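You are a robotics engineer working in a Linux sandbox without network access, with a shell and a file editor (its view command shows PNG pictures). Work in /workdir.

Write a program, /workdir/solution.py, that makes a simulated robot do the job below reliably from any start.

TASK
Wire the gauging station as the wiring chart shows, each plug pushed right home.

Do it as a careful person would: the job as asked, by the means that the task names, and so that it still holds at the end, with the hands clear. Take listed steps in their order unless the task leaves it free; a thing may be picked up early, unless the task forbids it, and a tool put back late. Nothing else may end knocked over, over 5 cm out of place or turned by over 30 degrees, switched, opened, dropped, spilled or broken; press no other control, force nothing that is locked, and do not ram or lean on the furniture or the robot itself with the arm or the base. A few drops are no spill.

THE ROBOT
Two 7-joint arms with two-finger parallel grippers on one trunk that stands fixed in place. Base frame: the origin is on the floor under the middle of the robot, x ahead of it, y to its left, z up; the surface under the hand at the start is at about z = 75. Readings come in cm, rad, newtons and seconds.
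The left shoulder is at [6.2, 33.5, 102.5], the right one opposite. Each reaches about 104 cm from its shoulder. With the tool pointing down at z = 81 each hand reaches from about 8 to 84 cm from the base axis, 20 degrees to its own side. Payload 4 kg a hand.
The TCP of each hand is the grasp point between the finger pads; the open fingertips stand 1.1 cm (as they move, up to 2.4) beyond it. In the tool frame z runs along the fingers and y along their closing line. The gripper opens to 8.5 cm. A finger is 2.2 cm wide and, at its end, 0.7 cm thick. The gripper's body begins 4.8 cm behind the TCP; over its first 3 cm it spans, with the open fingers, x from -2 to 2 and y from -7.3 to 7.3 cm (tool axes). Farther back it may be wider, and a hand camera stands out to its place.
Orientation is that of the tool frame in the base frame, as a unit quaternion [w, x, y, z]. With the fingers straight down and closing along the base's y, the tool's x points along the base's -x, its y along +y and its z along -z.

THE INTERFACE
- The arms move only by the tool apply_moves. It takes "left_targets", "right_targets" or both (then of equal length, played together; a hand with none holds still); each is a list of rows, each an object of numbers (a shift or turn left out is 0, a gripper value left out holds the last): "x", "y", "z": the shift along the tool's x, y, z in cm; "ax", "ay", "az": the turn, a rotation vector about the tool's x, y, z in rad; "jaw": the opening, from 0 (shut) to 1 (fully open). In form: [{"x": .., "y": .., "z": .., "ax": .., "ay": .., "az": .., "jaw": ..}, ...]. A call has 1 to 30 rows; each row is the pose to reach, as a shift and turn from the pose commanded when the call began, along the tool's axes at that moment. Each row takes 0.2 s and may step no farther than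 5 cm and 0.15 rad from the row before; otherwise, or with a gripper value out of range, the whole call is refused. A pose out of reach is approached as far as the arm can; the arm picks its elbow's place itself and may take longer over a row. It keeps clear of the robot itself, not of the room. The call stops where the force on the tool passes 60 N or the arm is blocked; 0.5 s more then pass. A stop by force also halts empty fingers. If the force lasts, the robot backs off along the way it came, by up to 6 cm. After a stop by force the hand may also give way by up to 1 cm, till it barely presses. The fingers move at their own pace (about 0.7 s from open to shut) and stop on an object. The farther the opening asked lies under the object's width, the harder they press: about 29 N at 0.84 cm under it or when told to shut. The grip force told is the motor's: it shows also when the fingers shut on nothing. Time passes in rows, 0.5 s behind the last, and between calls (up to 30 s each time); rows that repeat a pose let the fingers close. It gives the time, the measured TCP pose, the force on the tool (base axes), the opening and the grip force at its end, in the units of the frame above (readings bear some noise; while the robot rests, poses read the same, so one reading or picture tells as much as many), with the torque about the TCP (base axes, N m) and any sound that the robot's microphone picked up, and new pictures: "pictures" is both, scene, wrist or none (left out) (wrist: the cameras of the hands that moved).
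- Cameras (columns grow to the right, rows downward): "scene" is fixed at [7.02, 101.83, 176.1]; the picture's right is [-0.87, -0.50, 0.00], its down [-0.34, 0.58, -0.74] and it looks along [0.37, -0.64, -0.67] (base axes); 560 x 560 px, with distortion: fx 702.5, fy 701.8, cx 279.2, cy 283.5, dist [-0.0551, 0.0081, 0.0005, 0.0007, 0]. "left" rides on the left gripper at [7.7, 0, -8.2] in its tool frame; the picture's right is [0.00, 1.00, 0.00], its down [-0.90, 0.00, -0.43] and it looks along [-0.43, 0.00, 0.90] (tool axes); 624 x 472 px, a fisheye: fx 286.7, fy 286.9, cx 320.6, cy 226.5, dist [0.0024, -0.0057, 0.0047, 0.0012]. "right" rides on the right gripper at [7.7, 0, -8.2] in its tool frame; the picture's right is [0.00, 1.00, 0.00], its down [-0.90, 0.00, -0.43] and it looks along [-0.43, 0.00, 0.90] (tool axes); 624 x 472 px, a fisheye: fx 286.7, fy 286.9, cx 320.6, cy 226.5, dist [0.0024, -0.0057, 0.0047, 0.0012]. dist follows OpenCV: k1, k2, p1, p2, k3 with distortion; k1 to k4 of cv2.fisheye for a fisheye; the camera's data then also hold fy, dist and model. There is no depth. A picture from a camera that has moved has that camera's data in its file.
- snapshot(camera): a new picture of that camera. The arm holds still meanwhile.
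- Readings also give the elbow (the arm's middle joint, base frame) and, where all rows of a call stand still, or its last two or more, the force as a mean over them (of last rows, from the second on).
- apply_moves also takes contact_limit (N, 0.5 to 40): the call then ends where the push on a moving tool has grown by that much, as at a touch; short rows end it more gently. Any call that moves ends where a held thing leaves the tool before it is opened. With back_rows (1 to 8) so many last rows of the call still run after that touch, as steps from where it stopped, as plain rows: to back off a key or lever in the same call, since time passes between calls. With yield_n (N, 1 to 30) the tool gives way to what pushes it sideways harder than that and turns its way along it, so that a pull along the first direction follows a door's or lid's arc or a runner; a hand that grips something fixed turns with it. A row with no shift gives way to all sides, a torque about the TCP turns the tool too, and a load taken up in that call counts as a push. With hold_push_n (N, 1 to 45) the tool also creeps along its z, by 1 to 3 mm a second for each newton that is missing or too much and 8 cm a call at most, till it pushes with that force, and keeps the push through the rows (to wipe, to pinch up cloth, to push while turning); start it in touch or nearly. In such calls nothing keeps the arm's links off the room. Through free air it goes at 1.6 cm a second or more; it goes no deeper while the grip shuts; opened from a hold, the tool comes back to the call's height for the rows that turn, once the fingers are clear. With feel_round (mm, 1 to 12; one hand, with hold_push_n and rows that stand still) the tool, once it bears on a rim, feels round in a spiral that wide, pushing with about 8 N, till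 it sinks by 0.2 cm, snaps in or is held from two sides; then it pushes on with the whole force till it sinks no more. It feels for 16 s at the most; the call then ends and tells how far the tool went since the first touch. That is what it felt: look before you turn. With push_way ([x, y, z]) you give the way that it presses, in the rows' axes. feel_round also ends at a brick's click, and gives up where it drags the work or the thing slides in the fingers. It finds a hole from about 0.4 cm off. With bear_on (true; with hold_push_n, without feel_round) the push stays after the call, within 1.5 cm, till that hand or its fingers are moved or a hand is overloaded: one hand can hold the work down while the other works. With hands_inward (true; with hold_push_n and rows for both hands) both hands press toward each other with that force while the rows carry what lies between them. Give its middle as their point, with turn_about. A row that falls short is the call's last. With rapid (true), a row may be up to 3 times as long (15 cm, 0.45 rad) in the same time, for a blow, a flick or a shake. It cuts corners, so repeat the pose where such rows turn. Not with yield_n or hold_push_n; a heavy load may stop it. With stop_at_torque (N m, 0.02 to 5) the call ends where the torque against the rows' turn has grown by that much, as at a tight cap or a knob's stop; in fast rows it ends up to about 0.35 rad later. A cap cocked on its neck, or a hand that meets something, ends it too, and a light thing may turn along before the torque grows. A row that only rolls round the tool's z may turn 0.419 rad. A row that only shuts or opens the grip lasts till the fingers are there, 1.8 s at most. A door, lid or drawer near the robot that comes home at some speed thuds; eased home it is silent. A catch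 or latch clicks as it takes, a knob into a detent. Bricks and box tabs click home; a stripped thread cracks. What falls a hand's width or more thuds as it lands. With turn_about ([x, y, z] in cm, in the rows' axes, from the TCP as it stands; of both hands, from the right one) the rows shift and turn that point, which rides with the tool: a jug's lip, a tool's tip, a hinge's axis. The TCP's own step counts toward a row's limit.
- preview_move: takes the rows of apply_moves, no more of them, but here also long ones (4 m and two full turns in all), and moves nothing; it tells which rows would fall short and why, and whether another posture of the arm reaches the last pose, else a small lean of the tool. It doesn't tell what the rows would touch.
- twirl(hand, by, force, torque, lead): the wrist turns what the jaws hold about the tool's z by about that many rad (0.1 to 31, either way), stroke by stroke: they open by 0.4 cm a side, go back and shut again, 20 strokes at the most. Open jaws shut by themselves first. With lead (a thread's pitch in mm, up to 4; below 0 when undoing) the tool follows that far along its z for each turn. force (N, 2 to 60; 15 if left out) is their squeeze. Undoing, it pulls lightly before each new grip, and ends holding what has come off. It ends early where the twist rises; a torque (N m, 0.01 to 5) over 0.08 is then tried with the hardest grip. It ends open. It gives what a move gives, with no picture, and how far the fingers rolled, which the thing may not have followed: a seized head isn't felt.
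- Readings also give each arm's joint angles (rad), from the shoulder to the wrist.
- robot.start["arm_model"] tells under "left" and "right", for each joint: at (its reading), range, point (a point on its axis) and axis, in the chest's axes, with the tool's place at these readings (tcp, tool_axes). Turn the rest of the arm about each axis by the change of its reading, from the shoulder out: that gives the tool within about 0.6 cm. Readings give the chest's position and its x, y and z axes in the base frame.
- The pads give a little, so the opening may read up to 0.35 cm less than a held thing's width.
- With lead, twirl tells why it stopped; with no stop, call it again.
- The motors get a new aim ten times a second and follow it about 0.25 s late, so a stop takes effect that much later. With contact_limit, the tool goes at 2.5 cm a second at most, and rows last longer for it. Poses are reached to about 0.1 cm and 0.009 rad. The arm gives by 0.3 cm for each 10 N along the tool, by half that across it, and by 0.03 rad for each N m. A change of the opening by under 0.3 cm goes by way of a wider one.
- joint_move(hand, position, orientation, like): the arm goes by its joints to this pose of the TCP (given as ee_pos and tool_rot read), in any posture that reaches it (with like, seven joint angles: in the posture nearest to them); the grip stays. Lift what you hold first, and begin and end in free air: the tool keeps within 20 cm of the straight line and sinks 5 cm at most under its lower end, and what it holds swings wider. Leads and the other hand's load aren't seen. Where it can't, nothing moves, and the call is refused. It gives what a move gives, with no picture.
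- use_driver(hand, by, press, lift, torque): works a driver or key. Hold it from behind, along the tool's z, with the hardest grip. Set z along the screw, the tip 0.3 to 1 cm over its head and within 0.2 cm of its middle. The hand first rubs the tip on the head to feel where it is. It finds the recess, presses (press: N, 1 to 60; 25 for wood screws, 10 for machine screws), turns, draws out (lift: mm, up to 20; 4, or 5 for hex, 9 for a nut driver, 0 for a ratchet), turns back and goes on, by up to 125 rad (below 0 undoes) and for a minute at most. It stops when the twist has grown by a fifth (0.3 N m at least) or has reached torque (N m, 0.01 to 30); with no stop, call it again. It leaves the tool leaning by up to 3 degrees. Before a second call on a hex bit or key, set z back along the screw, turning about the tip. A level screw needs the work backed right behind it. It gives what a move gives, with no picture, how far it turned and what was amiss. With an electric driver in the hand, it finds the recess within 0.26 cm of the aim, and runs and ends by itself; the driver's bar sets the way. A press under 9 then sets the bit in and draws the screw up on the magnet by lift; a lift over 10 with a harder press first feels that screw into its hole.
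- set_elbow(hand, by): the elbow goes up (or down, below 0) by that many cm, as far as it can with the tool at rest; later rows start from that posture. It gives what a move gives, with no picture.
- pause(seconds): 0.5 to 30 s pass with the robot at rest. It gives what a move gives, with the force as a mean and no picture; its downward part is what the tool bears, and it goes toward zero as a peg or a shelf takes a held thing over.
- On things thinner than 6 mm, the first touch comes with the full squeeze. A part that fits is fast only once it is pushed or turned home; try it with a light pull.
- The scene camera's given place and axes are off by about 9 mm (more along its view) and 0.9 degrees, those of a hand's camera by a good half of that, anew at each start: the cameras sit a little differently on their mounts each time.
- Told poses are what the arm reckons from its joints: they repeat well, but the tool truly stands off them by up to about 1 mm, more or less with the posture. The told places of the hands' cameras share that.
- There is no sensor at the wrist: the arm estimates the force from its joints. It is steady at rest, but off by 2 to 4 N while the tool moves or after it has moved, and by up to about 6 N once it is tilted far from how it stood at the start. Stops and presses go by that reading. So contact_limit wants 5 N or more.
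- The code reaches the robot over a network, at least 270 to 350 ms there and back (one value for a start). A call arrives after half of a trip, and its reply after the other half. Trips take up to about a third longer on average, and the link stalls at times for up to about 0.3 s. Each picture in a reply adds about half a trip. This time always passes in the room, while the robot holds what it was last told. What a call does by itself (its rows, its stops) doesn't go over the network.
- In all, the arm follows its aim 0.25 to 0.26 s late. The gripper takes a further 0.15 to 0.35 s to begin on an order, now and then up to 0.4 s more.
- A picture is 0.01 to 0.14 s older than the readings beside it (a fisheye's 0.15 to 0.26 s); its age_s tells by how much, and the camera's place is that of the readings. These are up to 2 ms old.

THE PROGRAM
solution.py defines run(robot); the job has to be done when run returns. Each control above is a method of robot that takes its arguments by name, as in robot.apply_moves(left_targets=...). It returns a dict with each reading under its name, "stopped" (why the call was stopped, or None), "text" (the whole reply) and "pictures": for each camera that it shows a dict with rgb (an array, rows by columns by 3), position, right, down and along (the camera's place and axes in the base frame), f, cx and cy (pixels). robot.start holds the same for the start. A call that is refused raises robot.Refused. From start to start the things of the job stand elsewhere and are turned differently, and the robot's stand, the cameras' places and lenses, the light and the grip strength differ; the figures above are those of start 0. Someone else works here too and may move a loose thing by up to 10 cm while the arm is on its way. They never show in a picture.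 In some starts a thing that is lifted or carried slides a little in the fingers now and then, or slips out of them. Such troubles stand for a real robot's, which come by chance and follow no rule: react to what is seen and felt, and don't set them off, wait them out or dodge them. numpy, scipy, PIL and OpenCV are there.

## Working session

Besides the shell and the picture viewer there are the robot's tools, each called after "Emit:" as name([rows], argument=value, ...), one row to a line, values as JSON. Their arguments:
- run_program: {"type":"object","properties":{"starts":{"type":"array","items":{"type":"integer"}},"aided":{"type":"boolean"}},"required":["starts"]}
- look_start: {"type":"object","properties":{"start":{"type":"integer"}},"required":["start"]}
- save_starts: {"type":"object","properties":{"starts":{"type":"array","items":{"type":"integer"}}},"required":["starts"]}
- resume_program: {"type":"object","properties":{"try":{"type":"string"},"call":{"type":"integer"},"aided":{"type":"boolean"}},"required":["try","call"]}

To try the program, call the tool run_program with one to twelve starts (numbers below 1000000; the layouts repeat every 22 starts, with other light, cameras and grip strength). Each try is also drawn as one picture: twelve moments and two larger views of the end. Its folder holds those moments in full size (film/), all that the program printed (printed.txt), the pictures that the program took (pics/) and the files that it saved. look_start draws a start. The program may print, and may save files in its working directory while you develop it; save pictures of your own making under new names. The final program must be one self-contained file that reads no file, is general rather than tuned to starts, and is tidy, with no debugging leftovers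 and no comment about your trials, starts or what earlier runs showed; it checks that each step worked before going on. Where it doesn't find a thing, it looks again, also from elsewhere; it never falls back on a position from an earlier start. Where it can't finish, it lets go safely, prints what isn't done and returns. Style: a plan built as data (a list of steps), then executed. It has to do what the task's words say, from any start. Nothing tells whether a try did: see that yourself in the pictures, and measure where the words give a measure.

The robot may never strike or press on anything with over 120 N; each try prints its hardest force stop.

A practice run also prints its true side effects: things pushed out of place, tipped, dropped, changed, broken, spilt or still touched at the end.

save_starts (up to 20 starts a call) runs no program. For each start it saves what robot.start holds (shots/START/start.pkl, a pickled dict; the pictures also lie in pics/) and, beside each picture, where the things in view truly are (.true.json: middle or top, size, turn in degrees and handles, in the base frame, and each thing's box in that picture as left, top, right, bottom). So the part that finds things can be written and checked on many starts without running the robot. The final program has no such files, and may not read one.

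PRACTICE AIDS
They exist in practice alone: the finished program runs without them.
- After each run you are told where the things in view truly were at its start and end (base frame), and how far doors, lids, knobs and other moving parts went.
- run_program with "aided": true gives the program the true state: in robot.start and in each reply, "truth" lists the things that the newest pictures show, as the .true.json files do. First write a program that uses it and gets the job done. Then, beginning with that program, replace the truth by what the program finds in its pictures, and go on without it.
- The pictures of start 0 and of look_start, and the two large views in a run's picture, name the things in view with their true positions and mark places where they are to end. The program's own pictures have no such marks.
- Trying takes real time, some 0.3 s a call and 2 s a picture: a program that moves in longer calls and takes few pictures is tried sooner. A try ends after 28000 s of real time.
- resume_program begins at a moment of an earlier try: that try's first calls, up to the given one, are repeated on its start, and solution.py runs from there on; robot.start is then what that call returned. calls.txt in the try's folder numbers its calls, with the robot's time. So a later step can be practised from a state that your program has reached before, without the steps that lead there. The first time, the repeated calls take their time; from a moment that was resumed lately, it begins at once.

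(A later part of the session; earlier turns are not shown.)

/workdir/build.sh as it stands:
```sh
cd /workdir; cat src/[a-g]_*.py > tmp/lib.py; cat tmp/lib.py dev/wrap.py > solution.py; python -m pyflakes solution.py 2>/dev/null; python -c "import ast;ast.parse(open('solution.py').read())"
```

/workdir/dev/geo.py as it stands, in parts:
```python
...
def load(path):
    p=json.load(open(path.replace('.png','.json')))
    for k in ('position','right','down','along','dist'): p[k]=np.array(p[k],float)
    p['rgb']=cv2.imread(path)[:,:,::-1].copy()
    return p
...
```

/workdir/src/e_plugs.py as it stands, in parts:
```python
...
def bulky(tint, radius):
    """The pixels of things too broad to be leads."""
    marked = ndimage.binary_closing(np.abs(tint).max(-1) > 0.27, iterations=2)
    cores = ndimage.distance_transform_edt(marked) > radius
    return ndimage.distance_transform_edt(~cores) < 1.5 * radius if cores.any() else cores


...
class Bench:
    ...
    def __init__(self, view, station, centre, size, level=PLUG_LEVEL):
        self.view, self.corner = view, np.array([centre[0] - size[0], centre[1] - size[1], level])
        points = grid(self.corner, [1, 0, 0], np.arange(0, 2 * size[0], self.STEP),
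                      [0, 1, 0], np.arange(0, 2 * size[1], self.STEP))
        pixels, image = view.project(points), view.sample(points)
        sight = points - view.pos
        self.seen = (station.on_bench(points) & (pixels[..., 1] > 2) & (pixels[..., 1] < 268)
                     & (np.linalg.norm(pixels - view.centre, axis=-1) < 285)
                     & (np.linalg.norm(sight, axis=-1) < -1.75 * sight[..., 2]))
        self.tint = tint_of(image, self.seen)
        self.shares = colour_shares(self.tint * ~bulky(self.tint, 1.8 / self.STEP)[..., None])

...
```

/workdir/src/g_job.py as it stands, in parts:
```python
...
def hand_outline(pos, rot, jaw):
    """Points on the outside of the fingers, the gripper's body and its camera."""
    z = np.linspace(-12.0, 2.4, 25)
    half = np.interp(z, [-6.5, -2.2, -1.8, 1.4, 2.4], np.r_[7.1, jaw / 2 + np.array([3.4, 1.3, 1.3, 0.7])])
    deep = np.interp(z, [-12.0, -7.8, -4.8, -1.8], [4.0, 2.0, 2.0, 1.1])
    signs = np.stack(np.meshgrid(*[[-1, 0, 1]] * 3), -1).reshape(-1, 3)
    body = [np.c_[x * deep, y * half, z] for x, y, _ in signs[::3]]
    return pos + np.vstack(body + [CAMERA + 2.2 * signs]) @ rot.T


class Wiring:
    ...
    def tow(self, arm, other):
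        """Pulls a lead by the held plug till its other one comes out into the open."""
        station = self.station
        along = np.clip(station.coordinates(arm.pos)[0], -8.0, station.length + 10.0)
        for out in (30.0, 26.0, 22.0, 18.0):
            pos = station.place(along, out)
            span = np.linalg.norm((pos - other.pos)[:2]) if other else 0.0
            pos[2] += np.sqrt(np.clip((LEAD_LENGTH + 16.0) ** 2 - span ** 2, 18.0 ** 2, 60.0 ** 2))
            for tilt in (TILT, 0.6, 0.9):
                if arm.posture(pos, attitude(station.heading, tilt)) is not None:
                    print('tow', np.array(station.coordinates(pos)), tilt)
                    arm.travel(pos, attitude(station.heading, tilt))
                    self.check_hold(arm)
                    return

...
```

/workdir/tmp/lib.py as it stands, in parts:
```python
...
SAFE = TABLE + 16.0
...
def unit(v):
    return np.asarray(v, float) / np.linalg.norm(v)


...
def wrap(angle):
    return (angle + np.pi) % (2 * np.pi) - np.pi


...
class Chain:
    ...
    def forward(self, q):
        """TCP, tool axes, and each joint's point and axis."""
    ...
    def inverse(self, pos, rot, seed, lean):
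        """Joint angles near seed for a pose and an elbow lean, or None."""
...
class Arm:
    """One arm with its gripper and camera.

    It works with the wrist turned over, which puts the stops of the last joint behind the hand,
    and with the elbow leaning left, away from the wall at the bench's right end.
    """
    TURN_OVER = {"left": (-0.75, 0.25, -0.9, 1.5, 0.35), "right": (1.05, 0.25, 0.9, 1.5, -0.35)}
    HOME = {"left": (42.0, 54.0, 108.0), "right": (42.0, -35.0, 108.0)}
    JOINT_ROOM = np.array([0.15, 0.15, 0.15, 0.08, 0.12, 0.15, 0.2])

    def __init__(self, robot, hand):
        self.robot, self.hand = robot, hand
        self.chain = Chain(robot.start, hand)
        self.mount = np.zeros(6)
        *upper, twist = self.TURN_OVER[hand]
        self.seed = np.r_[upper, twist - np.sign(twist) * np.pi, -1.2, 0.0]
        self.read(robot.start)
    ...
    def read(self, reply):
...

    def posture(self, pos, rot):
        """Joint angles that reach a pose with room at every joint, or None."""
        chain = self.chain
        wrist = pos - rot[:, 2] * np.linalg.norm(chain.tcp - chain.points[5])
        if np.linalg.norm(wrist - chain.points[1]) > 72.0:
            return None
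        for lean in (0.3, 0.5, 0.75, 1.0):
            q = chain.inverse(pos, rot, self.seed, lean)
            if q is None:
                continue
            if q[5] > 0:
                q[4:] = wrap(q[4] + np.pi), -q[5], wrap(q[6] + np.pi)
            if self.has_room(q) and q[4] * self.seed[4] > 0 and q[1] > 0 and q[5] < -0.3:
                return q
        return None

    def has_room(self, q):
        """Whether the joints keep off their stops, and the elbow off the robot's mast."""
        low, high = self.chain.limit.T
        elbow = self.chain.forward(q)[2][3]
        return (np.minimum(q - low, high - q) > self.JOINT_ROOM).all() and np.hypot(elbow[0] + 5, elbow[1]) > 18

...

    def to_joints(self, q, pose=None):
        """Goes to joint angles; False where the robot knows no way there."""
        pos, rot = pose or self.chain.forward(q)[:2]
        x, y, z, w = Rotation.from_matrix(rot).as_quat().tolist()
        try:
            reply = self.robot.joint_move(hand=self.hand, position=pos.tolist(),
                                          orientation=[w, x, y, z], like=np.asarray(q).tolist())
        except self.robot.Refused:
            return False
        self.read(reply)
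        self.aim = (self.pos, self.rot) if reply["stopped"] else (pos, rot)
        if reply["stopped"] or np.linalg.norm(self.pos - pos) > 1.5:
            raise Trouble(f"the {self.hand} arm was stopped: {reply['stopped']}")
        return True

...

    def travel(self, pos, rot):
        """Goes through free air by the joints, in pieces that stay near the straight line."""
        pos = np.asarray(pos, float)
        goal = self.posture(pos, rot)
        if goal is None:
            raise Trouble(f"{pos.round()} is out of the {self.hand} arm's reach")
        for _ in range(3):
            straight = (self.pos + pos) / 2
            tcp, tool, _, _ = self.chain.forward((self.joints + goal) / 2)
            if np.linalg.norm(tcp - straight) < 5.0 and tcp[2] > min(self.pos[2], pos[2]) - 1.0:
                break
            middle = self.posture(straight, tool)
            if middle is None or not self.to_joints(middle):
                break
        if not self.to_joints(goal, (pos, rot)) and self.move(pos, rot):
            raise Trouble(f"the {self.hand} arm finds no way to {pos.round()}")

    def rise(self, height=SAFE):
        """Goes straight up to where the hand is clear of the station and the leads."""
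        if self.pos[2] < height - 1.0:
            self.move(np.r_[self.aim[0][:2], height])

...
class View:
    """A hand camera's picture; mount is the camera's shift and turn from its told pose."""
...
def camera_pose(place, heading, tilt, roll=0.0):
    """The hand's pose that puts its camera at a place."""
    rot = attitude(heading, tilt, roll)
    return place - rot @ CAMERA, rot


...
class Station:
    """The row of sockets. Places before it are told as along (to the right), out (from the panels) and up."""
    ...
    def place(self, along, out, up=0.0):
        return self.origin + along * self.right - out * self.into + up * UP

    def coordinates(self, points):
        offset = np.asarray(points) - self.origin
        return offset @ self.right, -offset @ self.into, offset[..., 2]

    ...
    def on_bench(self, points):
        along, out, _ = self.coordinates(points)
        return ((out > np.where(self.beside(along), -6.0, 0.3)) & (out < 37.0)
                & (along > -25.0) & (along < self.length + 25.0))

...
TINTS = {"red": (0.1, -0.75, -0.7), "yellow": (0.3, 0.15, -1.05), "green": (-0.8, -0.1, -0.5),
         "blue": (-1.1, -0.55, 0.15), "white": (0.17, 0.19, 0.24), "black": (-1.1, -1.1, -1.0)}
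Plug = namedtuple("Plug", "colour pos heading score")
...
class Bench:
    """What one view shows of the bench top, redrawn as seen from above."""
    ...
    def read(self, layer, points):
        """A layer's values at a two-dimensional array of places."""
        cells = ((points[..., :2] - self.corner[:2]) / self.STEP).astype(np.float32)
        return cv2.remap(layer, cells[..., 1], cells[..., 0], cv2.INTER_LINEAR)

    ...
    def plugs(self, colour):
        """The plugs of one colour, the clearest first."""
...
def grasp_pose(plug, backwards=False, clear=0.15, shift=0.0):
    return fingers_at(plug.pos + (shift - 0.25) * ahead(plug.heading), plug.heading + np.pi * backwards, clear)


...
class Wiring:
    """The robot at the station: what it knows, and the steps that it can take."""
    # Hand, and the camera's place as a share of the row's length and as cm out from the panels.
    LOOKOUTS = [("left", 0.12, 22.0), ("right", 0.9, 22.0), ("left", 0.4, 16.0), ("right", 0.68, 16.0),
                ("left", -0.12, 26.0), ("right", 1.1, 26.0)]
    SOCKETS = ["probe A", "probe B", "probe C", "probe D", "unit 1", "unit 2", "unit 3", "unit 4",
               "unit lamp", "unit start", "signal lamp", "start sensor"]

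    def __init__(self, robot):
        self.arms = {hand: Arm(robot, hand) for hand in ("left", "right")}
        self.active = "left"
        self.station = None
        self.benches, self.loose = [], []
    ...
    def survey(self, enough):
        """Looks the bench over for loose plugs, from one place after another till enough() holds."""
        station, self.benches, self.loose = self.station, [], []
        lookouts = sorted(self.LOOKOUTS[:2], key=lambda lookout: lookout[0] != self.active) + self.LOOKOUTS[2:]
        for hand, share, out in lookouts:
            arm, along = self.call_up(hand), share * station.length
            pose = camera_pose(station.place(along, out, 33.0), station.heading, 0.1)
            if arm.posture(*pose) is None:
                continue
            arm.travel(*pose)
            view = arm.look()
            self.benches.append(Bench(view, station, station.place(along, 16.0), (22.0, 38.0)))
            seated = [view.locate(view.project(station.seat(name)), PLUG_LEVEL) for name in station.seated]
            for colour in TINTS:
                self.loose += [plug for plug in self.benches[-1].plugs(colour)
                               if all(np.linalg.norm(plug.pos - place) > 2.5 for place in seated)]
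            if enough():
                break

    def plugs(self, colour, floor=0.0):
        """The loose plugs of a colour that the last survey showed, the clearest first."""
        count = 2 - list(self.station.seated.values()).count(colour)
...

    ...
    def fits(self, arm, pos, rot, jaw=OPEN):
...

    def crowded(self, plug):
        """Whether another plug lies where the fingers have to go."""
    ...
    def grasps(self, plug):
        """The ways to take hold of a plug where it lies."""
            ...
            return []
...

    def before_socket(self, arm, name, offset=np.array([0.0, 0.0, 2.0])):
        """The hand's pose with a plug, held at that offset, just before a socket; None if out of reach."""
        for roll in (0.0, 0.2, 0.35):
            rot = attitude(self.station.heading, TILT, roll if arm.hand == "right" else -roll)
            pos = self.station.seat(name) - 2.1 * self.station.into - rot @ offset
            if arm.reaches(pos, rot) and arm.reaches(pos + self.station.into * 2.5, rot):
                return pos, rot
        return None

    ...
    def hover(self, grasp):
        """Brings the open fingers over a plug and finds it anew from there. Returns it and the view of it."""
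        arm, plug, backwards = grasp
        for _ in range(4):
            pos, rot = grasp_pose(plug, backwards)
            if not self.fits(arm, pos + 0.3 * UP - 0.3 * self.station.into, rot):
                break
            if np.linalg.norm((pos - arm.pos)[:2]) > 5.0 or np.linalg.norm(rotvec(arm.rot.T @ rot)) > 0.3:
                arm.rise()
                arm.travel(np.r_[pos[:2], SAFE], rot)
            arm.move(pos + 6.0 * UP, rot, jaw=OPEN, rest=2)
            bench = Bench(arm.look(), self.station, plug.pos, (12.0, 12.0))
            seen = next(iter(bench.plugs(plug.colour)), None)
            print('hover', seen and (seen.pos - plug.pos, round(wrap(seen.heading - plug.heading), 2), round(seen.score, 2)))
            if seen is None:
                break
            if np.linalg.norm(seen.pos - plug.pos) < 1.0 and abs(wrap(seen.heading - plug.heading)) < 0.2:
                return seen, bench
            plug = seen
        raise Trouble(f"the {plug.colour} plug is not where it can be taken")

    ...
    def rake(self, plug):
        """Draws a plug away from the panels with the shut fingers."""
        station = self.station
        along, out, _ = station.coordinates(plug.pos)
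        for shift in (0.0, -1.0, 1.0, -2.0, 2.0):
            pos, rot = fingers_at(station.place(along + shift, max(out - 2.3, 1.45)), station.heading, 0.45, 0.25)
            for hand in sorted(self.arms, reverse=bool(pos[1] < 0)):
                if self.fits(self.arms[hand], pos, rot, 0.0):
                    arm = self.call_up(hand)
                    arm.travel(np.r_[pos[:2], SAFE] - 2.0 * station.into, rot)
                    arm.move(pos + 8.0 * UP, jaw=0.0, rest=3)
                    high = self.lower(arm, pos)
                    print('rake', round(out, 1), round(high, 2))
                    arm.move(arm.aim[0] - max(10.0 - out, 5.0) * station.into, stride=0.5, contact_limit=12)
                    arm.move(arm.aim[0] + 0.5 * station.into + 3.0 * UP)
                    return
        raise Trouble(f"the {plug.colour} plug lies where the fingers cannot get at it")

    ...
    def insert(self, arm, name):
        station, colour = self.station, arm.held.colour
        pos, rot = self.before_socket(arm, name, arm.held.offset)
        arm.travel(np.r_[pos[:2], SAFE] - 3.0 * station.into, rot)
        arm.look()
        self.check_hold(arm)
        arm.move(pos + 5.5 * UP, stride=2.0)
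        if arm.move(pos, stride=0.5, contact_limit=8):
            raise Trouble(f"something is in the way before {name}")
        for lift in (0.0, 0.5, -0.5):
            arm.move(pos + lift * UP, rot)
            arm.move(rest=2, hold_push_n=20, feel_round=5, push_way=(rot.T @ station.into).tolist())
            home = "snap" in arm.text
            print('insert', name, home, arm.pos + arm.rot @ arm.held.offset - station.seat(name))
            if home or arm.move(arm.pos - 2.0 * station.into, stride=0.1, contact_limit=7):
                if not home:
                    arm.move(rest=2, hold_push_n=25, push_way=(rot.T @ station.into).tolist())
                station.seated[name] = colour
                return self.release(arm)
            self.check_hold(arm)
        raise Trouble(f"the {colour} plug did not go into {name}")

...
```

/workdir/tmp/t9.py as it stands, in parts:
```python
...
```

```bash
cd /workdir; sed -i 's|bulky(self.tint, 1.8 / self.STEP)|bulky(self.tint, 2.3 / self.STEP)|; s|< 1.5 \* radius if|< 1.3 * radius if|' src/e_plugs.py; sh build.sh; python tmp/t9.py | cut -c1-40
```

```text
0 yellow [20.25  2.6 ] 0.79 [0.98 0.97 0
0 yellow [-22.63  21.76] 0.64 [0.99 1.  
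0 yellow [-22.99  18.86] 0.64 [0.99 0.98
0 green [-10.73  20.92] 0.96 [0.97 0.96 
0 blue [21.12 21.5 ] 0.94 [0.97 0.94 0.9
0 blue [-5.83  8.2 ] 0.60 [0.72 0.29 0.9
0 white [-24.43  21.62] 0.79 [0.88 1.   
0 white [12.43 24.43] 0.77 [0.84 0.81 0.
0 black [-5.19  5.4 ] 0.80 [1.   1.   1.
1 yellow [14.16  7.01] 0.87 [0.97 0.95 0
1 yellow [-22.86  21.6 ] 0.65 [0.99 0.99
1 blue [11.6  15.56] 0.88 [0.98 0.98 0.9
1 white [ 6.09 24.75] 0.85 [0.84 0.85 0.
1 white [-24.51  21.45] 0.62 [0.59 0.98 
1 black [-6.2  16.73] 0.97 [0.99 1.   1.
3 yellow [12.4  9.8] 0.88 [0.96 0.94 0.9
3 yellow [-22.9   21.65] 0.69 [0.99 1.  
3 yellow [-23.25  18.9 ] 0.68 [0.98 0.97
3 blue [ 3.4 16.4] 0.71 [0.87 0.94 0.57 
3 white [-24.55  21.55] 0.61 [0.57 0.97 
3 black [-10.4   3. ] 0.93 [0.99 0.97 1.
3 black [43.45  4.25] 0.81 [0.85 0.83 0.
```

```bash
cd /workdir; cat > tmp/t10.py <<'EOF'
import sys,pickle,time,glob,json
exec(open('tmp/lib.py').read())
cal=pickle.load(open('tmp/cal.pkl','rb'))
ims=[]
for st in (0,1):
    L=pickle.load(open(f'runs/012_start{st}/log.pkl','rb'))
    S,M,fx,A=cal[st]; sta=Station(S[0],S[-1])
    b=Bench(View(L[28],M['left']),sta,sta.place(7,16),(22,38))
    im=np.clip(np.exp(b.tint)*150,0,255).astype(np.uint8)
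    m=ndimage.binary_closing(np.abs(b.tint).max(-1) > 0.27, iterations=2)
    ims.append(np.hstack([im[::-1,::-1,::-1],np.dstack([m[::-1,::-1]*255]*3).astype(np.uint8)]))
cv2.imwrite('tmp/a.png',np.vstack(ims))
EOF
python tmp/t10.py
```

```text
(no output)
```

View /workdir/tmp/a.png

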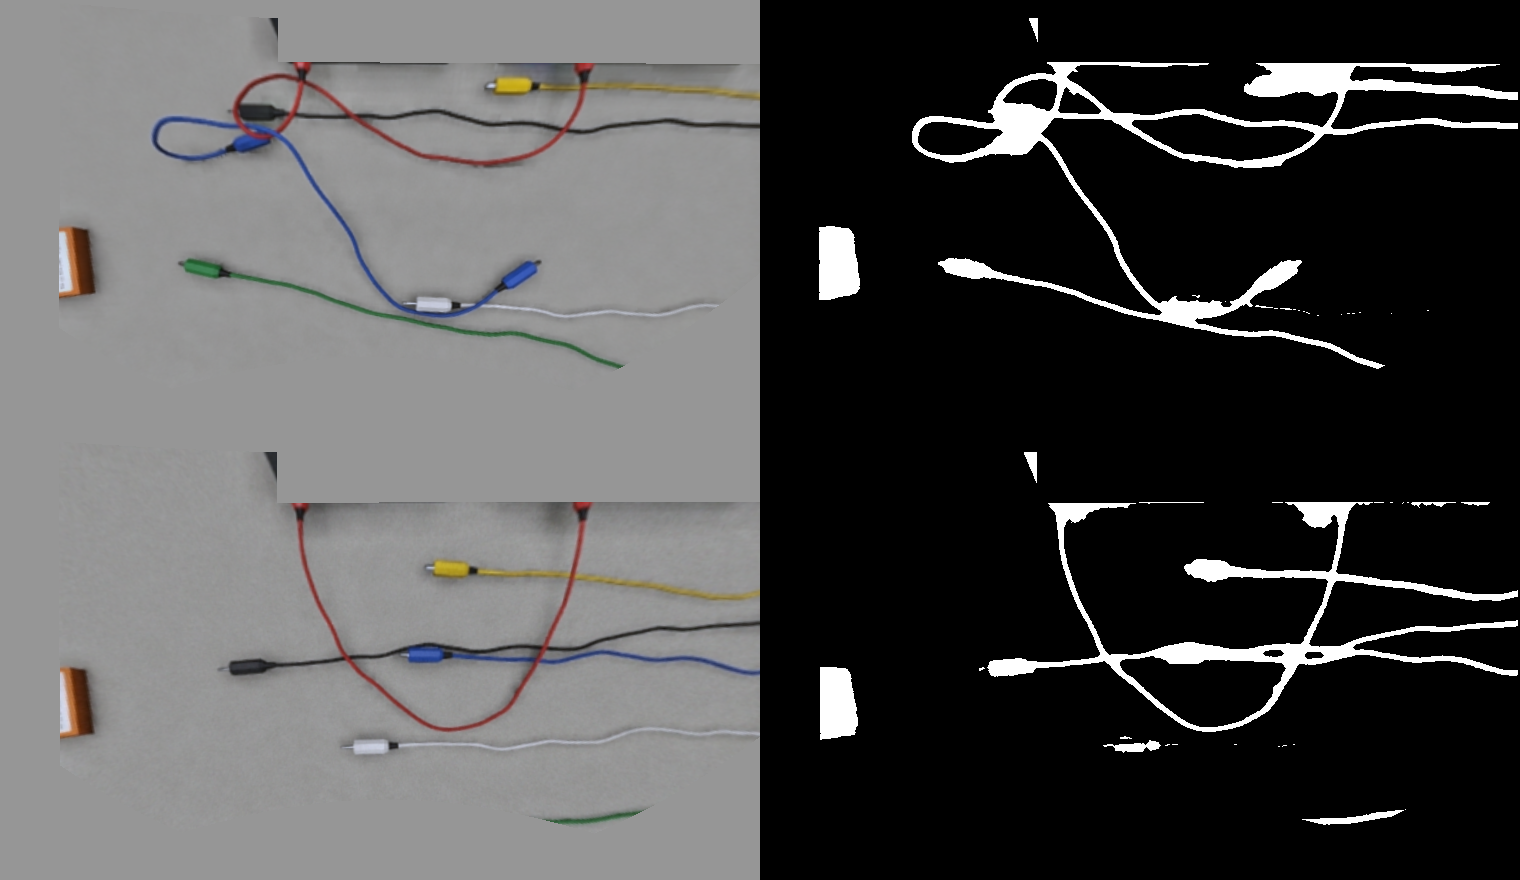

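```bash
cd /workdir; python - <<'EOF'
s=open('src/d_station.py').read()
s=s.replace("(along > -25.0)","(along > -34.0)")
open('src/d_station.py','w').write(s)
s=open('src/g_job.py').read()
s=s.replace('''[("left", 0.12, 22.0), ("right", 0.9, 22.0), ("left", 0.4, 16.0), ("right", 0.68, 16.0),
                ("left", -0.12, 26.0), ("right", 1.1, 26.0)]''','''[("left", 0.12, 23.0), ("right", 0.9, 23.0), ("left", 0.4, 18.0), ("right", 0.68, 18.0),
                ("left", -0.12, 26.0), ("right", 1.1, 26.0)]''')
s=s.replace("station.place(along, out, 33.0), station.heading, 0.1)","station.place(along, out, 38.0), station.heading, 0.0)")
s=s.replace("(22.0, 38.0)","(22.0, 40.0)")
open('src/g_job.py','w').write(s)
EOF
sh build.sh; python tmp/t9.py | cut -c1-40 | grep -- '-2[0-9]'; cat > tmp/t11.py <<'EOF'
import sys,pickle,time
exec(open('tmp/lib.py').read())
class Rb: start=pickle.load(open('shots/0/start.pkl','rb'))
job=Wiring(Rb)
for fx in (61.5,66.5,71.5):
  for A in (20.2,40.2):
    S=[np.array([fx,A-o,79]) for o in (0,3.8,7.6,11.4,21.2,25.2,29.2,33.2,37.2,41.2,51.2,62.2)]
    st=job.station=Station(S[0],S[-1],dict(zip(job.SOCKETS,S)))
    print(fx,A,[int(job.arms[h].posture(*camera_pose(st.place(s*st.length,o,38),0,0)) is not None) for h,s,o in job.LOOKOUTS],
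      ' '.join(''.join(h[0] for h,a in job.arms.items() if job.before_socket(a,n)) or '-' for n in job.SOCKETS))
t=time.time()
st=job.station=Station(np.array([66.5,200,79]),np.array([66.5,190,79]))
for x in (28,32,38,46,56,66):
    print(x,' '.join('%d:'%y+''.join((''.join(h[0] for h,a in job.arms.items() if job.fits(a,*grasp_pose(Plug('red',np.array([x,y,75.7]),hd,1)))) or '-')+',' for hd in (1.57,-1.57)) for y in (55,40,25,15,5,-5,-15,-25,-40,-50)))
print(time.time()-t)
EOF
python tmp/t11.py
```

```text
61.5 20.2 [1, 1, 1, 1, 1, 1] lr lr lr lr lr lr lr lr lr lr r r
61.5 40.2 [1, 1, 1, 1, 1, 1] l l l lr lr lr lr lr lr lr lr lr
66.5 20.2 [1, 1, 1, 1, 1, 1] lr lr lr lr lr lr lr lr lr lr r r
66.5 40.2 [1, 1, 1, 1, 1, 1] l l l l lr lr lr lr lr lr lr lr
71.5 20.2 [1, 1, 0, 1, 1, 1] l lr lr lr lr lr lr lr lr r r r
71.5 40.2 [1, 1, 1, 1, 1, 1] l l l l l lr lr lr lr lr lr r
28 55:l,l, 40:-,l, 25:l,r, 15:l,-, 5:lr,l, -5:r,l, -15:-,l, -25:-,l, -40:-,-, -50:r,-,
32 55:l,l, 40:l,l, 25:r,l, 15:lr,l, 5:lr,l, -5:r,l, -15:r,l, -25:-,lr, -40:-,-, -50:r,r,
38 55:l,l, 40:l,l, 25:lr,l, 15:lr,lr, 5:lr,lr, -5:lr,lr, -15:lr,lr, -25:r,lr, -40:r,r, -50:-,r,
46 55:l,l, 40:l,l, 25:lr,l, 15:lr,lr, 5:lr,lr, -5:lr,lr, -15:lr,lr, -25:r,lr, -40:r,r, -50:r,r,
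56 55:l,l, 40:l,l, 25:l,l, 15:lr,l, 5:lr,lr, -5:lr,lr, -15:r,lr, -25:r,r, -40:r,r, -50:r,r,
66 55:l,l, 40:l,l, 25:l,l, 15:l,l, 5:lr,l, -5:r,lr, -15:r,r, -25:r,r, -40:r,r, -50:r,r,
1.4108099937438965
```

```bash
cd /workdir; cat > tmp/t12.py <<'EOF'
import sys,pickle,time
exec(open('tmp/lib.py').read())
np.set_printoptions(precision=2,suppress=True,linewidth=200,legacy='1.25')
class Rb: start=pickle.load(open('shots/0/start.pkl','rb'))
job=Wiring(Rb)
print(job.arms['right'].chain.limit.T, job.arms['right'].seed, job.arms['left'].seed)
for h,x,y,hd in (('right',28,-40,-1.57),('right',28,-25,-1.57),('right',28,-10,-1.57),('right',32,-40,-1.57),('left',28,40,1.57),('right',38,-50,1.57)):
  a=job.arms[h]
  pos,rot=grasp_pose(Plug('red',np.array([x,y,75.7]),hd,1))
  print(h,x,y,hd)
  for z in (pos[2],SAFE):
    for lean in (-0.3,0.1,0.3,0.5,0.75,1.0):
        q=a.chain.inverse(np.r_[pos[:2],z],rot,a.seed,lean)
        if q is None: print('  none'); continue
        if q[5]>0: q[4:] = wrap(q[4] + np.pi), -q[5], wrap(q[6] + np.pi)
        print('  ',round(z),lean,q,a.chain.forward(q)[2][3].round(),a.has_room(q))
EOF
python tmp/t12.py; python - <<'EOF'
import json,glob
for st in range(22):
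    T={}
    for f in glob.glob(f'/workdir/shots/{st}/pics/*.true.json'):
        for t in json.load(open(f))['things']:
            if 'plug' in t['name'] and t['centre'][0]<38: T[tuple(t['centre'][:2])]=t['name'][0]
    print(st,list(T),end='; ')
EOF
```

```text
[[-3.05 -2.2  -3.05  0.03 -3.05 -2.04 -3.05]
 [ 3.05  2.2   3.05  2.53  3.05  2.04  3.05]] [ 1.05  0.25  0.9   1.5   2.79 -1.2   0.  ] [-0.75  0.25 -0.9   1.5  -2.79 -1.2   0.  ]
right 28 -40 -1.57
   78 -0.3 [-0.4   0.57 -0.52  2.57 -1.72 -0.48 -3.03] [ 26. -42. 138.] False
   78 0.1 [ 0.17  0.5   0.24  2.59 -2.12 -0.1  -2.54] [ 26. -30. 139.] False
   78 0.3 [ 0.44  0.55  0.62  2.6   2.05 -0.12 -0.38] [ 27. -24. 138.] False
   78 0.5 [ 0.64  0.64  0.92  2.61  1.8  -0.31 -0.08] [ 27. -18. 136.] False
   78 0.75 [ 0.78  0.8   1.21  2.61  1.76 -0.55  0.03] [ 28. -12. 131.] False
   78 1.0 [ 0.86  0.97  1.43  2.61  1.77 -0.79  0.09] [ 30.  -7. 126.] False
   91 -0.3 [ 1.63 -0.24  1.48  2.41 -2.56 -0.87 -2.13] [  8. -42. 144.] True
   91 0.1 [ 1.7   0.06  1.82  2.41 -2.93 -0.73 -1.6 ] [  7. -30. 144.] True
   91 0.3 [ 1.52  0.21  1.77  2.41  3.12 -0.72 -1.31] [  8. -24. 144.] False
   91 0.5 [ 1.44  0.36  1.82  2.41  2.91 -0.76 -1.02] [  9. -18. 142.] True
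   91 0.75 [ 1.34  0.54  1.9   2.41  2.68 -0.86 -0.7 ] [ 12. -12. 138.] True
   91 1.0 [ 1.25  0.72  1.98  2.41  2.52 -1.   -0.44] [ 16.  -7. 134.] True
right 28 -25 -1.57
   78 -0.3 [ 0.21  0.59 -0.52  2.43 -2.16 -0.53  3.11] [ 29. -29. 138.] False
   78 0.1 [ 0.76  0.52  0.23  2.45 -2.94 -0.29 -2.32] [ 22. -19. 139.] False
   78 0.3 [ 1.03  0.57  0.59  2.46  2.71 -0.32 -1.65] [ 18. -13. 138.] False
   78 0.5 [ 1.23  0.67  0.89  2.46  2.32 -0.44 -1.22] [ 16.  -8. 135.] False
   78 0.75 [ 1.38  0.82  1.17  2.47  2.1  -0.65 -0.94] [ 13.  -3. 131.] False
   78 1.0 [ 1.46  0.99  1.39  2.47  2.   -0.88 -0.78] [ 11.   2. 125.] False
   91 -0.3 [-0.34  0.28 -1.1   2.24 -2.66 -0.97 -2.65] [ 16. -38. 143.] True
   91 0.1 [ 1.21  0.13  0.69  2.29 -3.02 -0.86 -2.18] [  9. -28. 144.] False
   91 0.3 [ 1.69  0.24  1.31  2.3   3.08 -0.86 -1.91] [  6. -22. 143.] False
   91 0.5 [ 1.78  0.39  1.54  2.3   2.9  -0.89 -1.65] [  4. -17. 141.] True
   91 0.75 [ 1.78  0.57  1.7   2.3   2.7  -0.99 -1.37] [  2. -10. 138.] False
   91 1.0 [ 1.74  0.76  1.84  2.3   2.55 -1.12 -1.12] [  2.  -4. 133.] False
right 28 -10 -1.57
   78 -0.3 [ 0.6   0.68 -0.46  2.1  -2.51 -0.7  -3.11] [ 28. -19. 135.] False
   78 0.1 [ 1.08  0.62  0.19  2.11 -3.12 -0.58 -2.5 ] [ 18. -12. 137.] False
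   78 0.3 [ 1.3   0.66  0.52  2.12  2.83 -0.61 -2.15] [ 13.  -8. 136.] True
   78 0.5 [ 1.49  0.74  0.8   2.13  2.55 -0.69 -1.87] [  9.  -4. 133.] False
   78 0.75 [ 1.64  0.88  1.08  2.13  2.3  -0.86 -1.61] [  5.  -0. 129.] False
   78 1.0 [ 1.73  1.04  1.3   2.13  2.14 -1.05 -1.43] [  1.   3. 123.] False
   91 -0.3 [ 0.42  0.42 -0.69  1.95 -2.74 -1.08 -2.89] [ 22. -27. 141.] False
   91 0.1 [ 1.16  0.33  0.3   1.98 -3.1  -1.   -2.47] [ 12. -20. 142.] False
   91 0.3 [ 1.51  0.39  0.77  1.99  2.99 -1.01 -2.25] [  8. -17. 141.] False
   91 0.5 [ 1.72  0.5   1.1   1.99  2.82 -1.06 -2.03] [  4. -12. 139.] False
   91 0.75 [ 1.84  0.66  1.38  2.    2.63 -1.16 -1.8 ] [  0.  -7. 135.] False
   91 1.0 [ 1.87  0.83  1.58  2.    2.47 -1.29 -1.59] [ -2.  -3. 130.] False
right 32 -40 -1.57
   78 -0.3 [-0.4   0.59 -0.52  2.45 -1.91 -0.51 -2.81] [ 27. -42. 138.] True
   78 0.1 [ 0.17  0.52  0.23  2.47 -2.64 -0.18 -2.03] [ 27. -30. 139.] False
   78 0.3 [ 0.43  0.57  0.6   2.47  2.55 -0.2  -0.91] [ 27. -24. 138.] False
   78 0.5 [ 0.63  0.66  0.89  2.48  2.08 -0.35 -0.41] [ 28. -18. 135.] False
   78 0.75 [ 0.78  0.82  1.18  2.48  1.91 -0.58 -0.19] [ 29. -12. 131.] False
   78 1.0 [ 0.86  0.99  1.4   2.49  1.85 -0.82 -0.08] [ 30.  -7. 125.] False
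   91 -0.3 [ 1.97 -0.27  1.84  2.31 -2.54 -0.88 -2.12] [ 11. -42. 143.] True
   91 0.1 [ 0.67  0.12  0.75  2.3  -2.96 -0.75 -1.62] [ 11. -30. 144.] False
   91 0.3 [ 1.13  0.24  1.35  2.31  3.09 -0.74 -1.32] [ 11. -24. 143.] False
   91 0.5 [ 1.21  0.38  1.57  2.31  2.86 -0.78 -1.03] [ 13. -18. 141.] True
   91 0.75 [ 1.2   0.57  1.73  2.31  2.63 -0.88 -0.73] [ 16. -12. 138.] True
   91 1.0 [ 1.15  0.75  1.85  2.31  2.47 -1.03 -0.49] [ 19.  -7. 133.] True
left 28 40 1.57
   78 -0.3 [ 0.44  0.55  0.62  2.6   2.05 -0.12 -0.39] [ 26.  24. 138.] False
   78 0.1 [-0.13  0.51 -0.16  2.58 -1.78 -0.29 -2.93] [ 26.  36. 139.] False
   78 0.3 [-0.4   0.57 -0.52  2.57 -1.72 -0.48 -3.03] [ 26.  42. 138.] False
   78 0.5 [-0.59  0.67 -0.81  2.56 -1.7  -0.67 -3.09] [ 27.  48. 136.] False
   78 0.75 [-0.74  0.83 -1.08  2.56 -1.7  -0.92  3.14] [ 28.  54. 131.] False
   78 1.0 [-0.81  1.   -1.3   2.56 -1.71 -1.16  3.09] [ 30.  59. 126.] False
   91 -0.3 [-1.89 -0.21 -1.63  2.36  3.11 -0.72 -1.3 ] [  8.  24. 143.] False
   91 0.1 [-1.06  0.09 -1.1   2.36 -2.74 -0.79 -1.9 ] [  7.  36. 144.] True
   91 0.3 [-1.28  0.24 -1.44  2.36 -2.56 -0.88 -2.14] [  8.  42. 143.] True
   91 0.5 [-1.28  0.39 -1.58  2.36 -2.42 -0.99 -2.34] [  9.  48. 142.] True
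   91 0.75 [-1.23  0.58 -1.7   2.36 -2.31 -1.16 -2.55] [ 12.  55. 138.] True
   91 1.0 [-1.16  0.76 -1.81  2.36 -2.24 -1.34 -2.73] [ 16.  60. 133.] True
right 38 -50 1.57
   78 -0.3 [-0.95  0.71 -0.45  2.   -2.93 -0.6   1.98] [ 21. -55. 135.] True
   78 0.1 [-0.51  0.65  0.19  2.02  2.69 -0.66  2.62] [ 28. -46. 136.] True
   78 0.3 [-0.29  0.69  0.5   2.03  2.44 -0.76  2.86] [ 32. -41. 135.] False
   78 0.5 [-0.12  0.77  0.77  2.03  2.26 -0.9   3.04] [ 35. -37. 132.] False
   78 0.75 [ 0.03  0.9   1.05  2.04  2.09 -1.09 -3.08] [ 39. -33. 128.] False
   78 1.0 [ 0.12  1.06  1.28  2.04  1.98 -1.31 -2.97] [ 43. -29. 123.] False
   91 -0.3 [-1.09  0.46 -0.63  1.87 -3.03 -0.99  2.01] [ 14. -50. 140.] False
   91 0.1 [-0.45  0.39  0.26  1.89  2.85 -1.03  2.44] [ 20. -40. 141.] True
   91 0.3 [-0.14  0.44  0.69  1.9   2.67 -1.1   2.63] [ 24. -36. 140.] True
   91 0.5 [ 0.06  0.53  1.02  1.9   2.53 -1.19  2.8 ] [ 28. -32. 138.] True
   91 0.75 [ 0.19  0.69  1.31  1.91  2.37 -1.34  2.98] [ 33. -29. 135.] False
   91 1.0 [ 0.24  0.85  1.52  1.91  2.25 -1.52  3.14] [ 37. -27. 130.] False
0 []; 1 [(32.5, 19.1)]; 2 [(28.9, 16.6), (32.2, -38.2), (37.0, 7.0), (36.7, 30.8)]; 3 []; 4 [(33.9, 29.3), (29.3, -25.5), (36.6, 17.2), (30.2, -37.8), (35.3, -35.2)]; 5 [(36.4, 27.3), (29.9, -27.3), (36.7, 14.1), (31.0, -41.0)]; 6 [(31.4, 41.6), (30.2, -13.4)]; 7 [(32.1, 26.8), (36.4, -16.4)]; 8 []; 9 [(34.7, 34.9), (33.0, -20.0), (37.2, 20.8), (33.8, -34.5)]; 10 [(33.1, 17.8), (29.2, -37.0), (37.0, 28.3)]; 11 [(36.2, 26.1), (34.7, -28.8)]; 12 [(37.3, 31.8), (33.4, -23.0)]; 13 []; 14 []; 15 [(33.0, 22.5), (33.9, -31.5), (37.8, 20.2), (29.1, -34.5), (35.2, 32.6)]; 16 [(32.6, -8.0), (34.4, -34.3)]; 17 [(36.3, 20.6)]; 18 []; 19 [(35.5, 38.5), (35.0, -16.4), (32.9, 25.3)]; 20 [(37.0, 23.0), (34.7, -31.9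)]; 21 [(29.0, 18.8), (31.1, -36.1), (37.7, 9.7), (32.7, -45.5), (36.8, 31.4)]; 
```

```bash
cd /workdir; python - <<'EOF'
s=open('src/b_arm.py').read()
a=s.index('    def posture('); b=s.index('    def has_room')
s=s[:a]+'''    def posture(self, pos, rot, then=None):
        """Joint angles for a pose, from which the hand can go straight on to a second place; or None."""
        for lean in (0.3, 0.5, 0.75, 1.0):
            q = self.solve(pos, rot, lean)
            if q is not None and (then is None or self.solve(then, rot, lean) is not None):
                return q
        return None

    def solve(self, pos, rot, lean):
        """Joint angles that keep the joints off their stops and the elbow off the robot's mast, or None."""
        chain = self.chain
        wrist = pos - rot[:, 2] * np.linalg.norm(chain.tcp - chain.points[5])
        if np.linalg.norm(wrist - chain.points[1]) > 72.0 or (q := chain.inverse(pos, rot, self.seed, lean)) is None:
            return None
        if q[5] > 0:
            q[4:] = wrap(q[4] + np.pi), -q[5], wrap(q[6] + np.pi)
        room = np.minimum(q - chain.limit[:, 0], chain.limit[:, 1] - q)
        elbow = chain.forward(q)[2][3]
        usual = q[4] * self.seed[4] > 0 and q[1] > 0 and q[5] < -0.3
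        return q if usual and (room > self.JOINT_ROOM).all() and np.hypot(elbow[0] + 5, elbow[1]) > 18 else None

    def reaches(self, pos, rot):
        """Whether the hand can come down to a pose from the safe height."""
        return self.posture(np.r_[pos[:2], SAFE], rot, pos) is not None

'''+s[s.index('    def to_joints'):]
s=s.replace("0.15, 0.08, 0.12","0.15, 0.05, 0.12")
s=s.replace('''    def travel(self, pos, rot):''','''    def travel(self, pos, rot, then=None):''').replace("goal = self.posture(pos, rot)\n","goal = self.posture(pos, rot, then)\n")
s=s.replace('''    def rise(self''','''    def go_above(self, pos, rot):
        """Goes to the safe height over a pose."""
        self.rise()
        self.travel(np.r_[pos[:2], SAFE], rot, pos)

    def rise(self''')
open('src/b_arm.py','w').write(s)
s=open('src/g_job.py').read()
s=s.replace('''                arm.rise()
                arm.travel(np.r_[pos[:2], SAFE], rot)
''','''                arm.go_above(pos, rot)
''')
s=s.replace("arm.travel(np.r_[pos[:2], SAFE] - 2.0 * station.into, rot)\n","arm.go_above(pos, rot)\n")
s=s.replace("                    arm.travel(np.r_[pos[:2], SAFE], rot)\n","                    arm.go_above(pos, rot)\n")
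s=s.replace("arm.travel(np.r_[pos[:2], SAFE] - 3.0 * station.into, rot)","arm.travel(np.r_[pos[:2], SAFE] - 3.0 * station.into, rot, pos + 2.5 * station.into)")
s=s.replace("if arm.reaches(pos, rot) and arm.reaches(pos + self.station.into * 2.5, rot):","if arm.posture(np.r_[pos[:2], SAFE] - 3.0 * self.station.into, rot, pos + 2.5 * self.station.into) is not None:")
open('src/g_job.py','w').write(s)
EOF
sh build.sh; cat > tmp/t13.py <<'EOF'
import sys,pickle,time,json,glob
exec(open('tmp/lib.py').read())
cal=pickle.load(open('tmp/cal.pkl','rb'))
for s in range(22):
    class Rb: start=pickle.load(open(f'shots/{s}/start.pkl','rb'))
    job=Wiring(Rb); S=cal[s][0]
    st=job.station=Station(S[0],S[-1],dict(zip(job.SOCKETS,S)))
    T={}
    for f in glob.glob(f'/workdir/shots/{s}/pics/*.true.json'):
        for t in json.load(open(f))['things']:
            if 'plug' in t['name']: T[tuple(t['centre'])]=t['name'].split()[0]
    for p,c in T.items():
        ys=[q[1] for q,d in T.items() if d==c]
        job.loose.append(Plug(c,np.array(p),1.57 if (p[1]>np.mean(ys) or len(ys)==1 and p[1]>5) else -1.57,1.0))
    o=''
    for c in TINTS:
        P=sorted(job.plugs(c),key=lambda p:-p.pos[1])
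        g=[''.join((x.arm.hand[0].upper() if x.backwards else x.arm.hand[0]) for x in job.grasps(p)) for p in P]
        if any(not any(ch in x for ch in 'lr') for x in g): o+=f' {c}:'+'/'.join((x or '-')+('' if 'l' in x or 'r' in x else '(%.0f,%.0f%s)'%(*st.coordinates(p.pos)[:2],' crowd'*job.crowded(p))) for x,p in zip(g,P))
    print(s,o,[n for n in job.SOCKETS if not any(job.before_socket(a,n) for a in job.arms.values())] or '')
EOF
python tmp/t13.py
```

```text
0  black:L(-6,5)/-(50,6) 
1  
2  black:lL/-(49,4) 
3  black:lL/-(45,4) 
4  black:lrL/-(53,3) 
5  red:lrL/-(54,6) blue:-(14,4)/R(69,3) white:rLR/-(66,31) 
6  red:lL/-(49,6) 
7  blue:lL/-(52,3) 
8  
9  blue:-(21,6)/rR black:lL/-(45,6) 
10  blue:-(19,3)/rR 
11  black:-(-0,5)/-(55,5) 
12  
13  red:lL/-(43,4) blue:-(19,4)/rR black:-(3,4)/rR 
14  
15  blue:-(8,5)/-(63,4) 
16  blue:-(17,3)/rR 
17  black:-(-3,5)/lrR 
18  blue:-(18,3)/rR 
19  
20  blue:-(11,6)/-(66,3) 
21  green:R(6,32)/l black:lL/-(45,5) 
```

```bash
cd /workdir; python - <<'EOF'
s=open('src/g_job.py').read()
s=s.replace('''    half = np.interp(z, [-6.5, -2.2, -1.8, 1.4, 2.4], np.r_[7.1, jaw / 2 + np.array([3.4, 1.3, 1.3, 0.7])])
''','''    half = np.interp(z, [-10.0, -7.8, -6.5, -2.2, -1.8, 1.4, 2.4],
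                     np.r_[4.5, 7.1, 7.1, jaw / 2 + np.array([3.4, 1.3, 1.3, 0.7])])
''')
s=s.replace('''        for out in (30.0, 26.0, 22.0, 18.0):
            pos = station.place(along, out)
            span = np.linalg.norm((pos - other.pos)[:2]) if other else 0.0
''','''        for out in (30.0, 26.0, 22.0, 16.0, 10.0):
            pos, span = station.place(along, out), 0.0
            if other is not None:
                back = (other.pos - pos) * [1, 1, 0]
                span = np.linalg.norm(back)
                if not self.grasps(Plug(other.colour, other.pos - 14.0 * unit(back), np.arctan2(*back[1::-1]), 1.0)):
                    continue
''')
open('src/g_job.py','w').write(s)
EOF
sh build.sh; python tmp/t13.py | grep '^0\|^17\|^20'
```

```text
0  black:L(-6,5)/-(50,6) 
17  black:-(-3,5)/lrR 
20  blue:-(11,6)/-(66,3) 
```

Emit:
run_program(starts=[0,1,2,11])

```text
start 0: the program ran to its end; ended at 927 s after 368 calls; force stops 0; side effects: none; picture: runs/013_start0/film.png
truly, at the start (base frame, cm): green lead middle [44.4, 24.0, 75.2]; green plug middle [50.5, 50.8, 75.7], turned -52.0 degrees; green plug middle [38.3, -2.8, 75.7], turned -79.0 degrees; white lead middle [46.1, 0.3, 75.2]; white plug middle [47.1, 28.0, 75.7], turned -111.0 degrees; white plug middle [45.3, -27.3, 75.7], turned -44.0 degrees; red lead middle [53.5, 12.1, 75.3]; red plug middle [54.2, 39.4, 75.7], turned -4.0 degrees; red plug middle [53.1, -15.2, 75.7], turned -150.0 degrees; blue lead middle [55.3, -2.8, 75.3]; blue plug middle [54.3, 24.3, 75.8], turned -157.0 degrees; blue plug middle [55.6, -30.1, 75.7], turned -48.0 degrees; black lead middle [65.7, 18.0, 75.2]; black plug middle [66.3, 45.7, 75.7], turned -63.0 degrees; black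 plug middle [65.1, -9.7, 75.7], turned -101.0 degrees; yellow lead middle [69.0, -7.4, 75.2]
truly, at the end (base frame, cm): green lead middle [65.1, 15.1, 79.1]; green plug middle [69.6, 32.3, 79.1], turned -106.0 degrees; green plug middle [69.7, 18.9, 79.0], turned 71.0 degrees; white lead middle [55.8, -2.6, 76.7]; white plug middle [70.0, 3.1, 79.0], turned 105.0 degrees; white plug middle [70.0, -11.0, 79.0], turned -74.0 degrees; red lead middle [56.5, 25.9, 77.0]; red plug middle [69.8, 40.2, 79.0], turned -90.0 degrees; red plug middle [69.7, 15.0, 79.1], turned -83.0 degrees; blue lead middle [56.2, 22.0, 76.7]; blue plug middle [69.7, 28.8, 79.0], turned -101.0 degrees; blue plug middle [69.7, 11.0, 79.0], turned -84.0 degrees; black lead middle [58.7, -5.5, 76.5]; black plug middle [69.3, -22.0, 78.8], turned 86.0 degrees; black plug middle [70.0, -1.0, 79.0], turned 89.0 degrees; yellow lead middle [57.8, 20.1, 76.5]
NOT DONE: []

start 1: the program ran to its end; ended at 928 s after 382 calls; force stops 0; side effects: none; picture: runs/013_start1/film.png
truly, at the start (base frame, cm): green lead middle [35.8, -8.1, 75.2]; green plug middle [32.5, 19.1, 75.7], turned -32.0 degrees; green plug middle [39.1, -35.4, 75.7], turned -59.0 degrees; white lead middle [42.5, -3.5, 75.2]; white plug middle [41.8, 24.2, 75.7], turned -110.0 degrees; white plug middle [43.3, -31.1, 75.7], turned -36.0 degrees; red lead middle [44.2, 5.1, 75.2]; red plug middle [43.9, 32.6, 75.7], turned -56.0 degrees; red plug middle [44.5, -22.3, 75.7], turned -46.0 degrees; blue lead middle [50.1, -8.8, 75.2]; blue plug middle [50.8, 18.6, 75.7], turned -55.0 degrees; blue plug middle [49.3, -36.3, 75.7], turned -68.0 degrees; black lead middle [52.0, 8.9, 75.2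]; black plug middle [49.6, 36.5, 75.7], turned -57.0 degrees; black plug middle [54.3, -18.7, 75.7], turned -95.0 degrees; yellow lead middle [57.6, -11.3, 75.2]
truly, at the end (base frame, cm): green lead middle [50.6, 14.6, 77.0]; green plug middle [64.7, 22.6, 79.1], turned 98.0 degrees; green plug middle [64.7, 9.0, 79.1], turned 40.0 degrees; white lead middle [50.8, -12.6, 76.8]; white plug middle [65.0, -7.0, 79.0], turned 115.0 degrees; white plug middle [65.0, -21.0, 79.0], turned -23.0 degrees; red lead middle [51.5, 16.7, 76.8]; red plug middle [64.7, 30.2, 79.0], turned -91.0 degrees; red plug middle [64.7, 5.0, 79.1], turned 39.0 degrees; blue lead middle [51.0, 9.0, 76.4]; blue plug middle [64.7, 18.8, 79.0], turned 180.0 degrees; blue plug middle [64.7, 1.0, 79.1], turned -41.0 degrees; black lead middle [51.5, -18.3, 76.7]; black plug middle [65.0, -11.0, 79.0], turned 94.0 degrees; black plug middle [65.0, -32.0, 79.0], turned -90.0 degrees; yellow lead middle [52.3, 11.0, 76.8]
NOT DONE: []

start 2: the program ran to its end; ended at 1137 s after 459 calls; force stops 0; side effects: none; picture: runs/013_start2/film.png
truly, at the start (base frame, cm): green lead middle [30.6, -10.8, 75.2]; green plug middle [28.9, 16.6, 75.7], turned -36.0 degrees; green plug middle [32.2, -38.2, 75.7], turned -63.0 degrees; white lead middle [42.1, -20.2, 75.2]; white plug middle [37.0, 7.0, 75.7], turned -132.0 degrees; white plug middle [47.2, -47.4, 75.7], turned -20.0 degrees; red lead middle [39.2, 3.4, 75.3]; red plug middle [36.7, 30.8, 75.7], turned -6.0 degrees; red plug middle [41.2, -24.0, 75.7], turned -61.0 degrees; blue lead middle [56.2, -23.0, 75.3]; blue plug middle [54.4, 4.3, 76.1], turned 8.0 degrees; blue plug middle [57.2, -50.4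, 75.7], turned -176.0 degrees; black lead middle [55.7, 2.9, 75.3]; black plug middle [53.2, 30.3, 75.7], turned -31.0 degrees; black plug middle [57.2, -24.2, 75.7], turned -13.0 degrees; yellow lead middle [52.6, -11.4, 75.3]
truly, at the end (base frame, cm): green lead middle [46.1, 8.3, 76.9]; green plug middle [59.7, 17.6, 79.1], turned -121.0 degrees; green plug middle [59.7, 4.0, 79.1], turned 46.0 degrees; white lead middle [45.8, -19.2, 76.8]; white plug middle [60.0, -12.0, 79.0], turned -94.0 degrees; white plug middle [60.0, -26.0, 79.0], turned 124.0 degrees; red lead middle [46.5, 12.1, 76.7]; red plug middle [59.7, 25.2, 79.0], turned 98.0 degrees; red plug middle [59.8, 0.0, 79.0], turned 90.0 degrees; blue lead middle [45.9, 4.2, 77.2]; blue plug middle [59.8, -4.0, 79.1], turned 90.0 degrees; blue plug middle [59.8, 13.8, 79.0], turned 90.0 degrees; black lead middle [47.8, -26.0, 76.8]; black plug middle [60.0, -16.0, 79.0], turned -84.0 degrees; black plug middle [59.9, -37.0, 79.0], turned -90.0 degrees; yellow lead middle [47.5, 5.9, 76.8]
the blue plug is not where it can be taken
the blue plug is not where it can be taken
the blue plug is not where it can be taken
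the yellow plug did not go into unit 4
the white plug is not where it can be taken
the white plug is not where it can be taken
the white plug is not where it can be taken
the left arm finds no way to [ 32.  -6. 133.]
NOT DONE: []

start 11: the program ran to its end; ended at 934 s after 380 calls; force stops 0; side effects: none; picture: runs/013_start11/film.png
truly, at the start (base frame, cm): green lead middle [35.4, -1.3, 75.2]; green plug middle [36.2, 26.1, 75.7], turned -41.0 degrees; green plug middle [34.7, -28.8, 75.7], turned -68.0 degrees; white lead middle [44.8, -14.5, 75.3]; white plug middle [41.1, 12.8, 75.7], turned -87.0 degrees; white plug middle [49.5, -41.7, 75.7], turned 0.0 degrees; red lead middle [44.3, 2.2, 75.2]; red plug middle [44.1, 29.6, 75.7], turned -105.0 degrees; red plug middle [44.3, -25.2, 75.7], turned -31.0 degrees; blue lead middle [48.4, -3.5, 75.2]; blue plug middle [48.0, 23.9, 75.7], turned -101.0 degrees; blue plug middle [48.7, -31.0, 75.7], turned -65.0 degrees; black lead middle [61.5, 2.9, 75.2]; black plug middle [61.5, 30.6, 75.7], turned -62.0 degrees; black plug middle [61.4, -24.8, 75.7], turned -99.0 degrees; yellow lead middle [58.7, -12.9, 75.2]
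truly, at the end (base frame, cm): green lead middle [50.8, 14.1, 77.0]; green plug middle [64.7, 22.6, 79.1], turned 178.0 degrees; green plug middle [64.7, 9.0, 79.1], turned 56.0 degrees; white lead middle [51.0, -11.8, 76.8]; white plug middle [65.0, -7.0, 79.0], turned 77.0 degrees; white plug middle [65.0, -21.0, 79.0], turned -90.0 degrees; red lead middle [51.6, 17.0, 76.7]; red plug middle [64.7, 30.2, 79.1], turned 142.0 degrees; red plug middle [64.7, 5.0, 79.1], turned -20.0 degrees; blue lead middle [51.0, 8.4, 76.6]; blue plug middle [64.7, 18.8, 79.1], turned 136.0 degrees; blue plug middle [64.7, 1.0, 79.1], turned -37.0 degrees; black lead middle [51.3, -19.1, 76.8]; black plug middle [65.0, -11.0, 79.0], turned -90.0 degrees; black plug middle [65.0, -32.0, 79.0], turned 122.0 degrees; yellow lead middle [52.3, 10.4, 76.7]
the black plug did not go into unit start
NOT DONE: []
```

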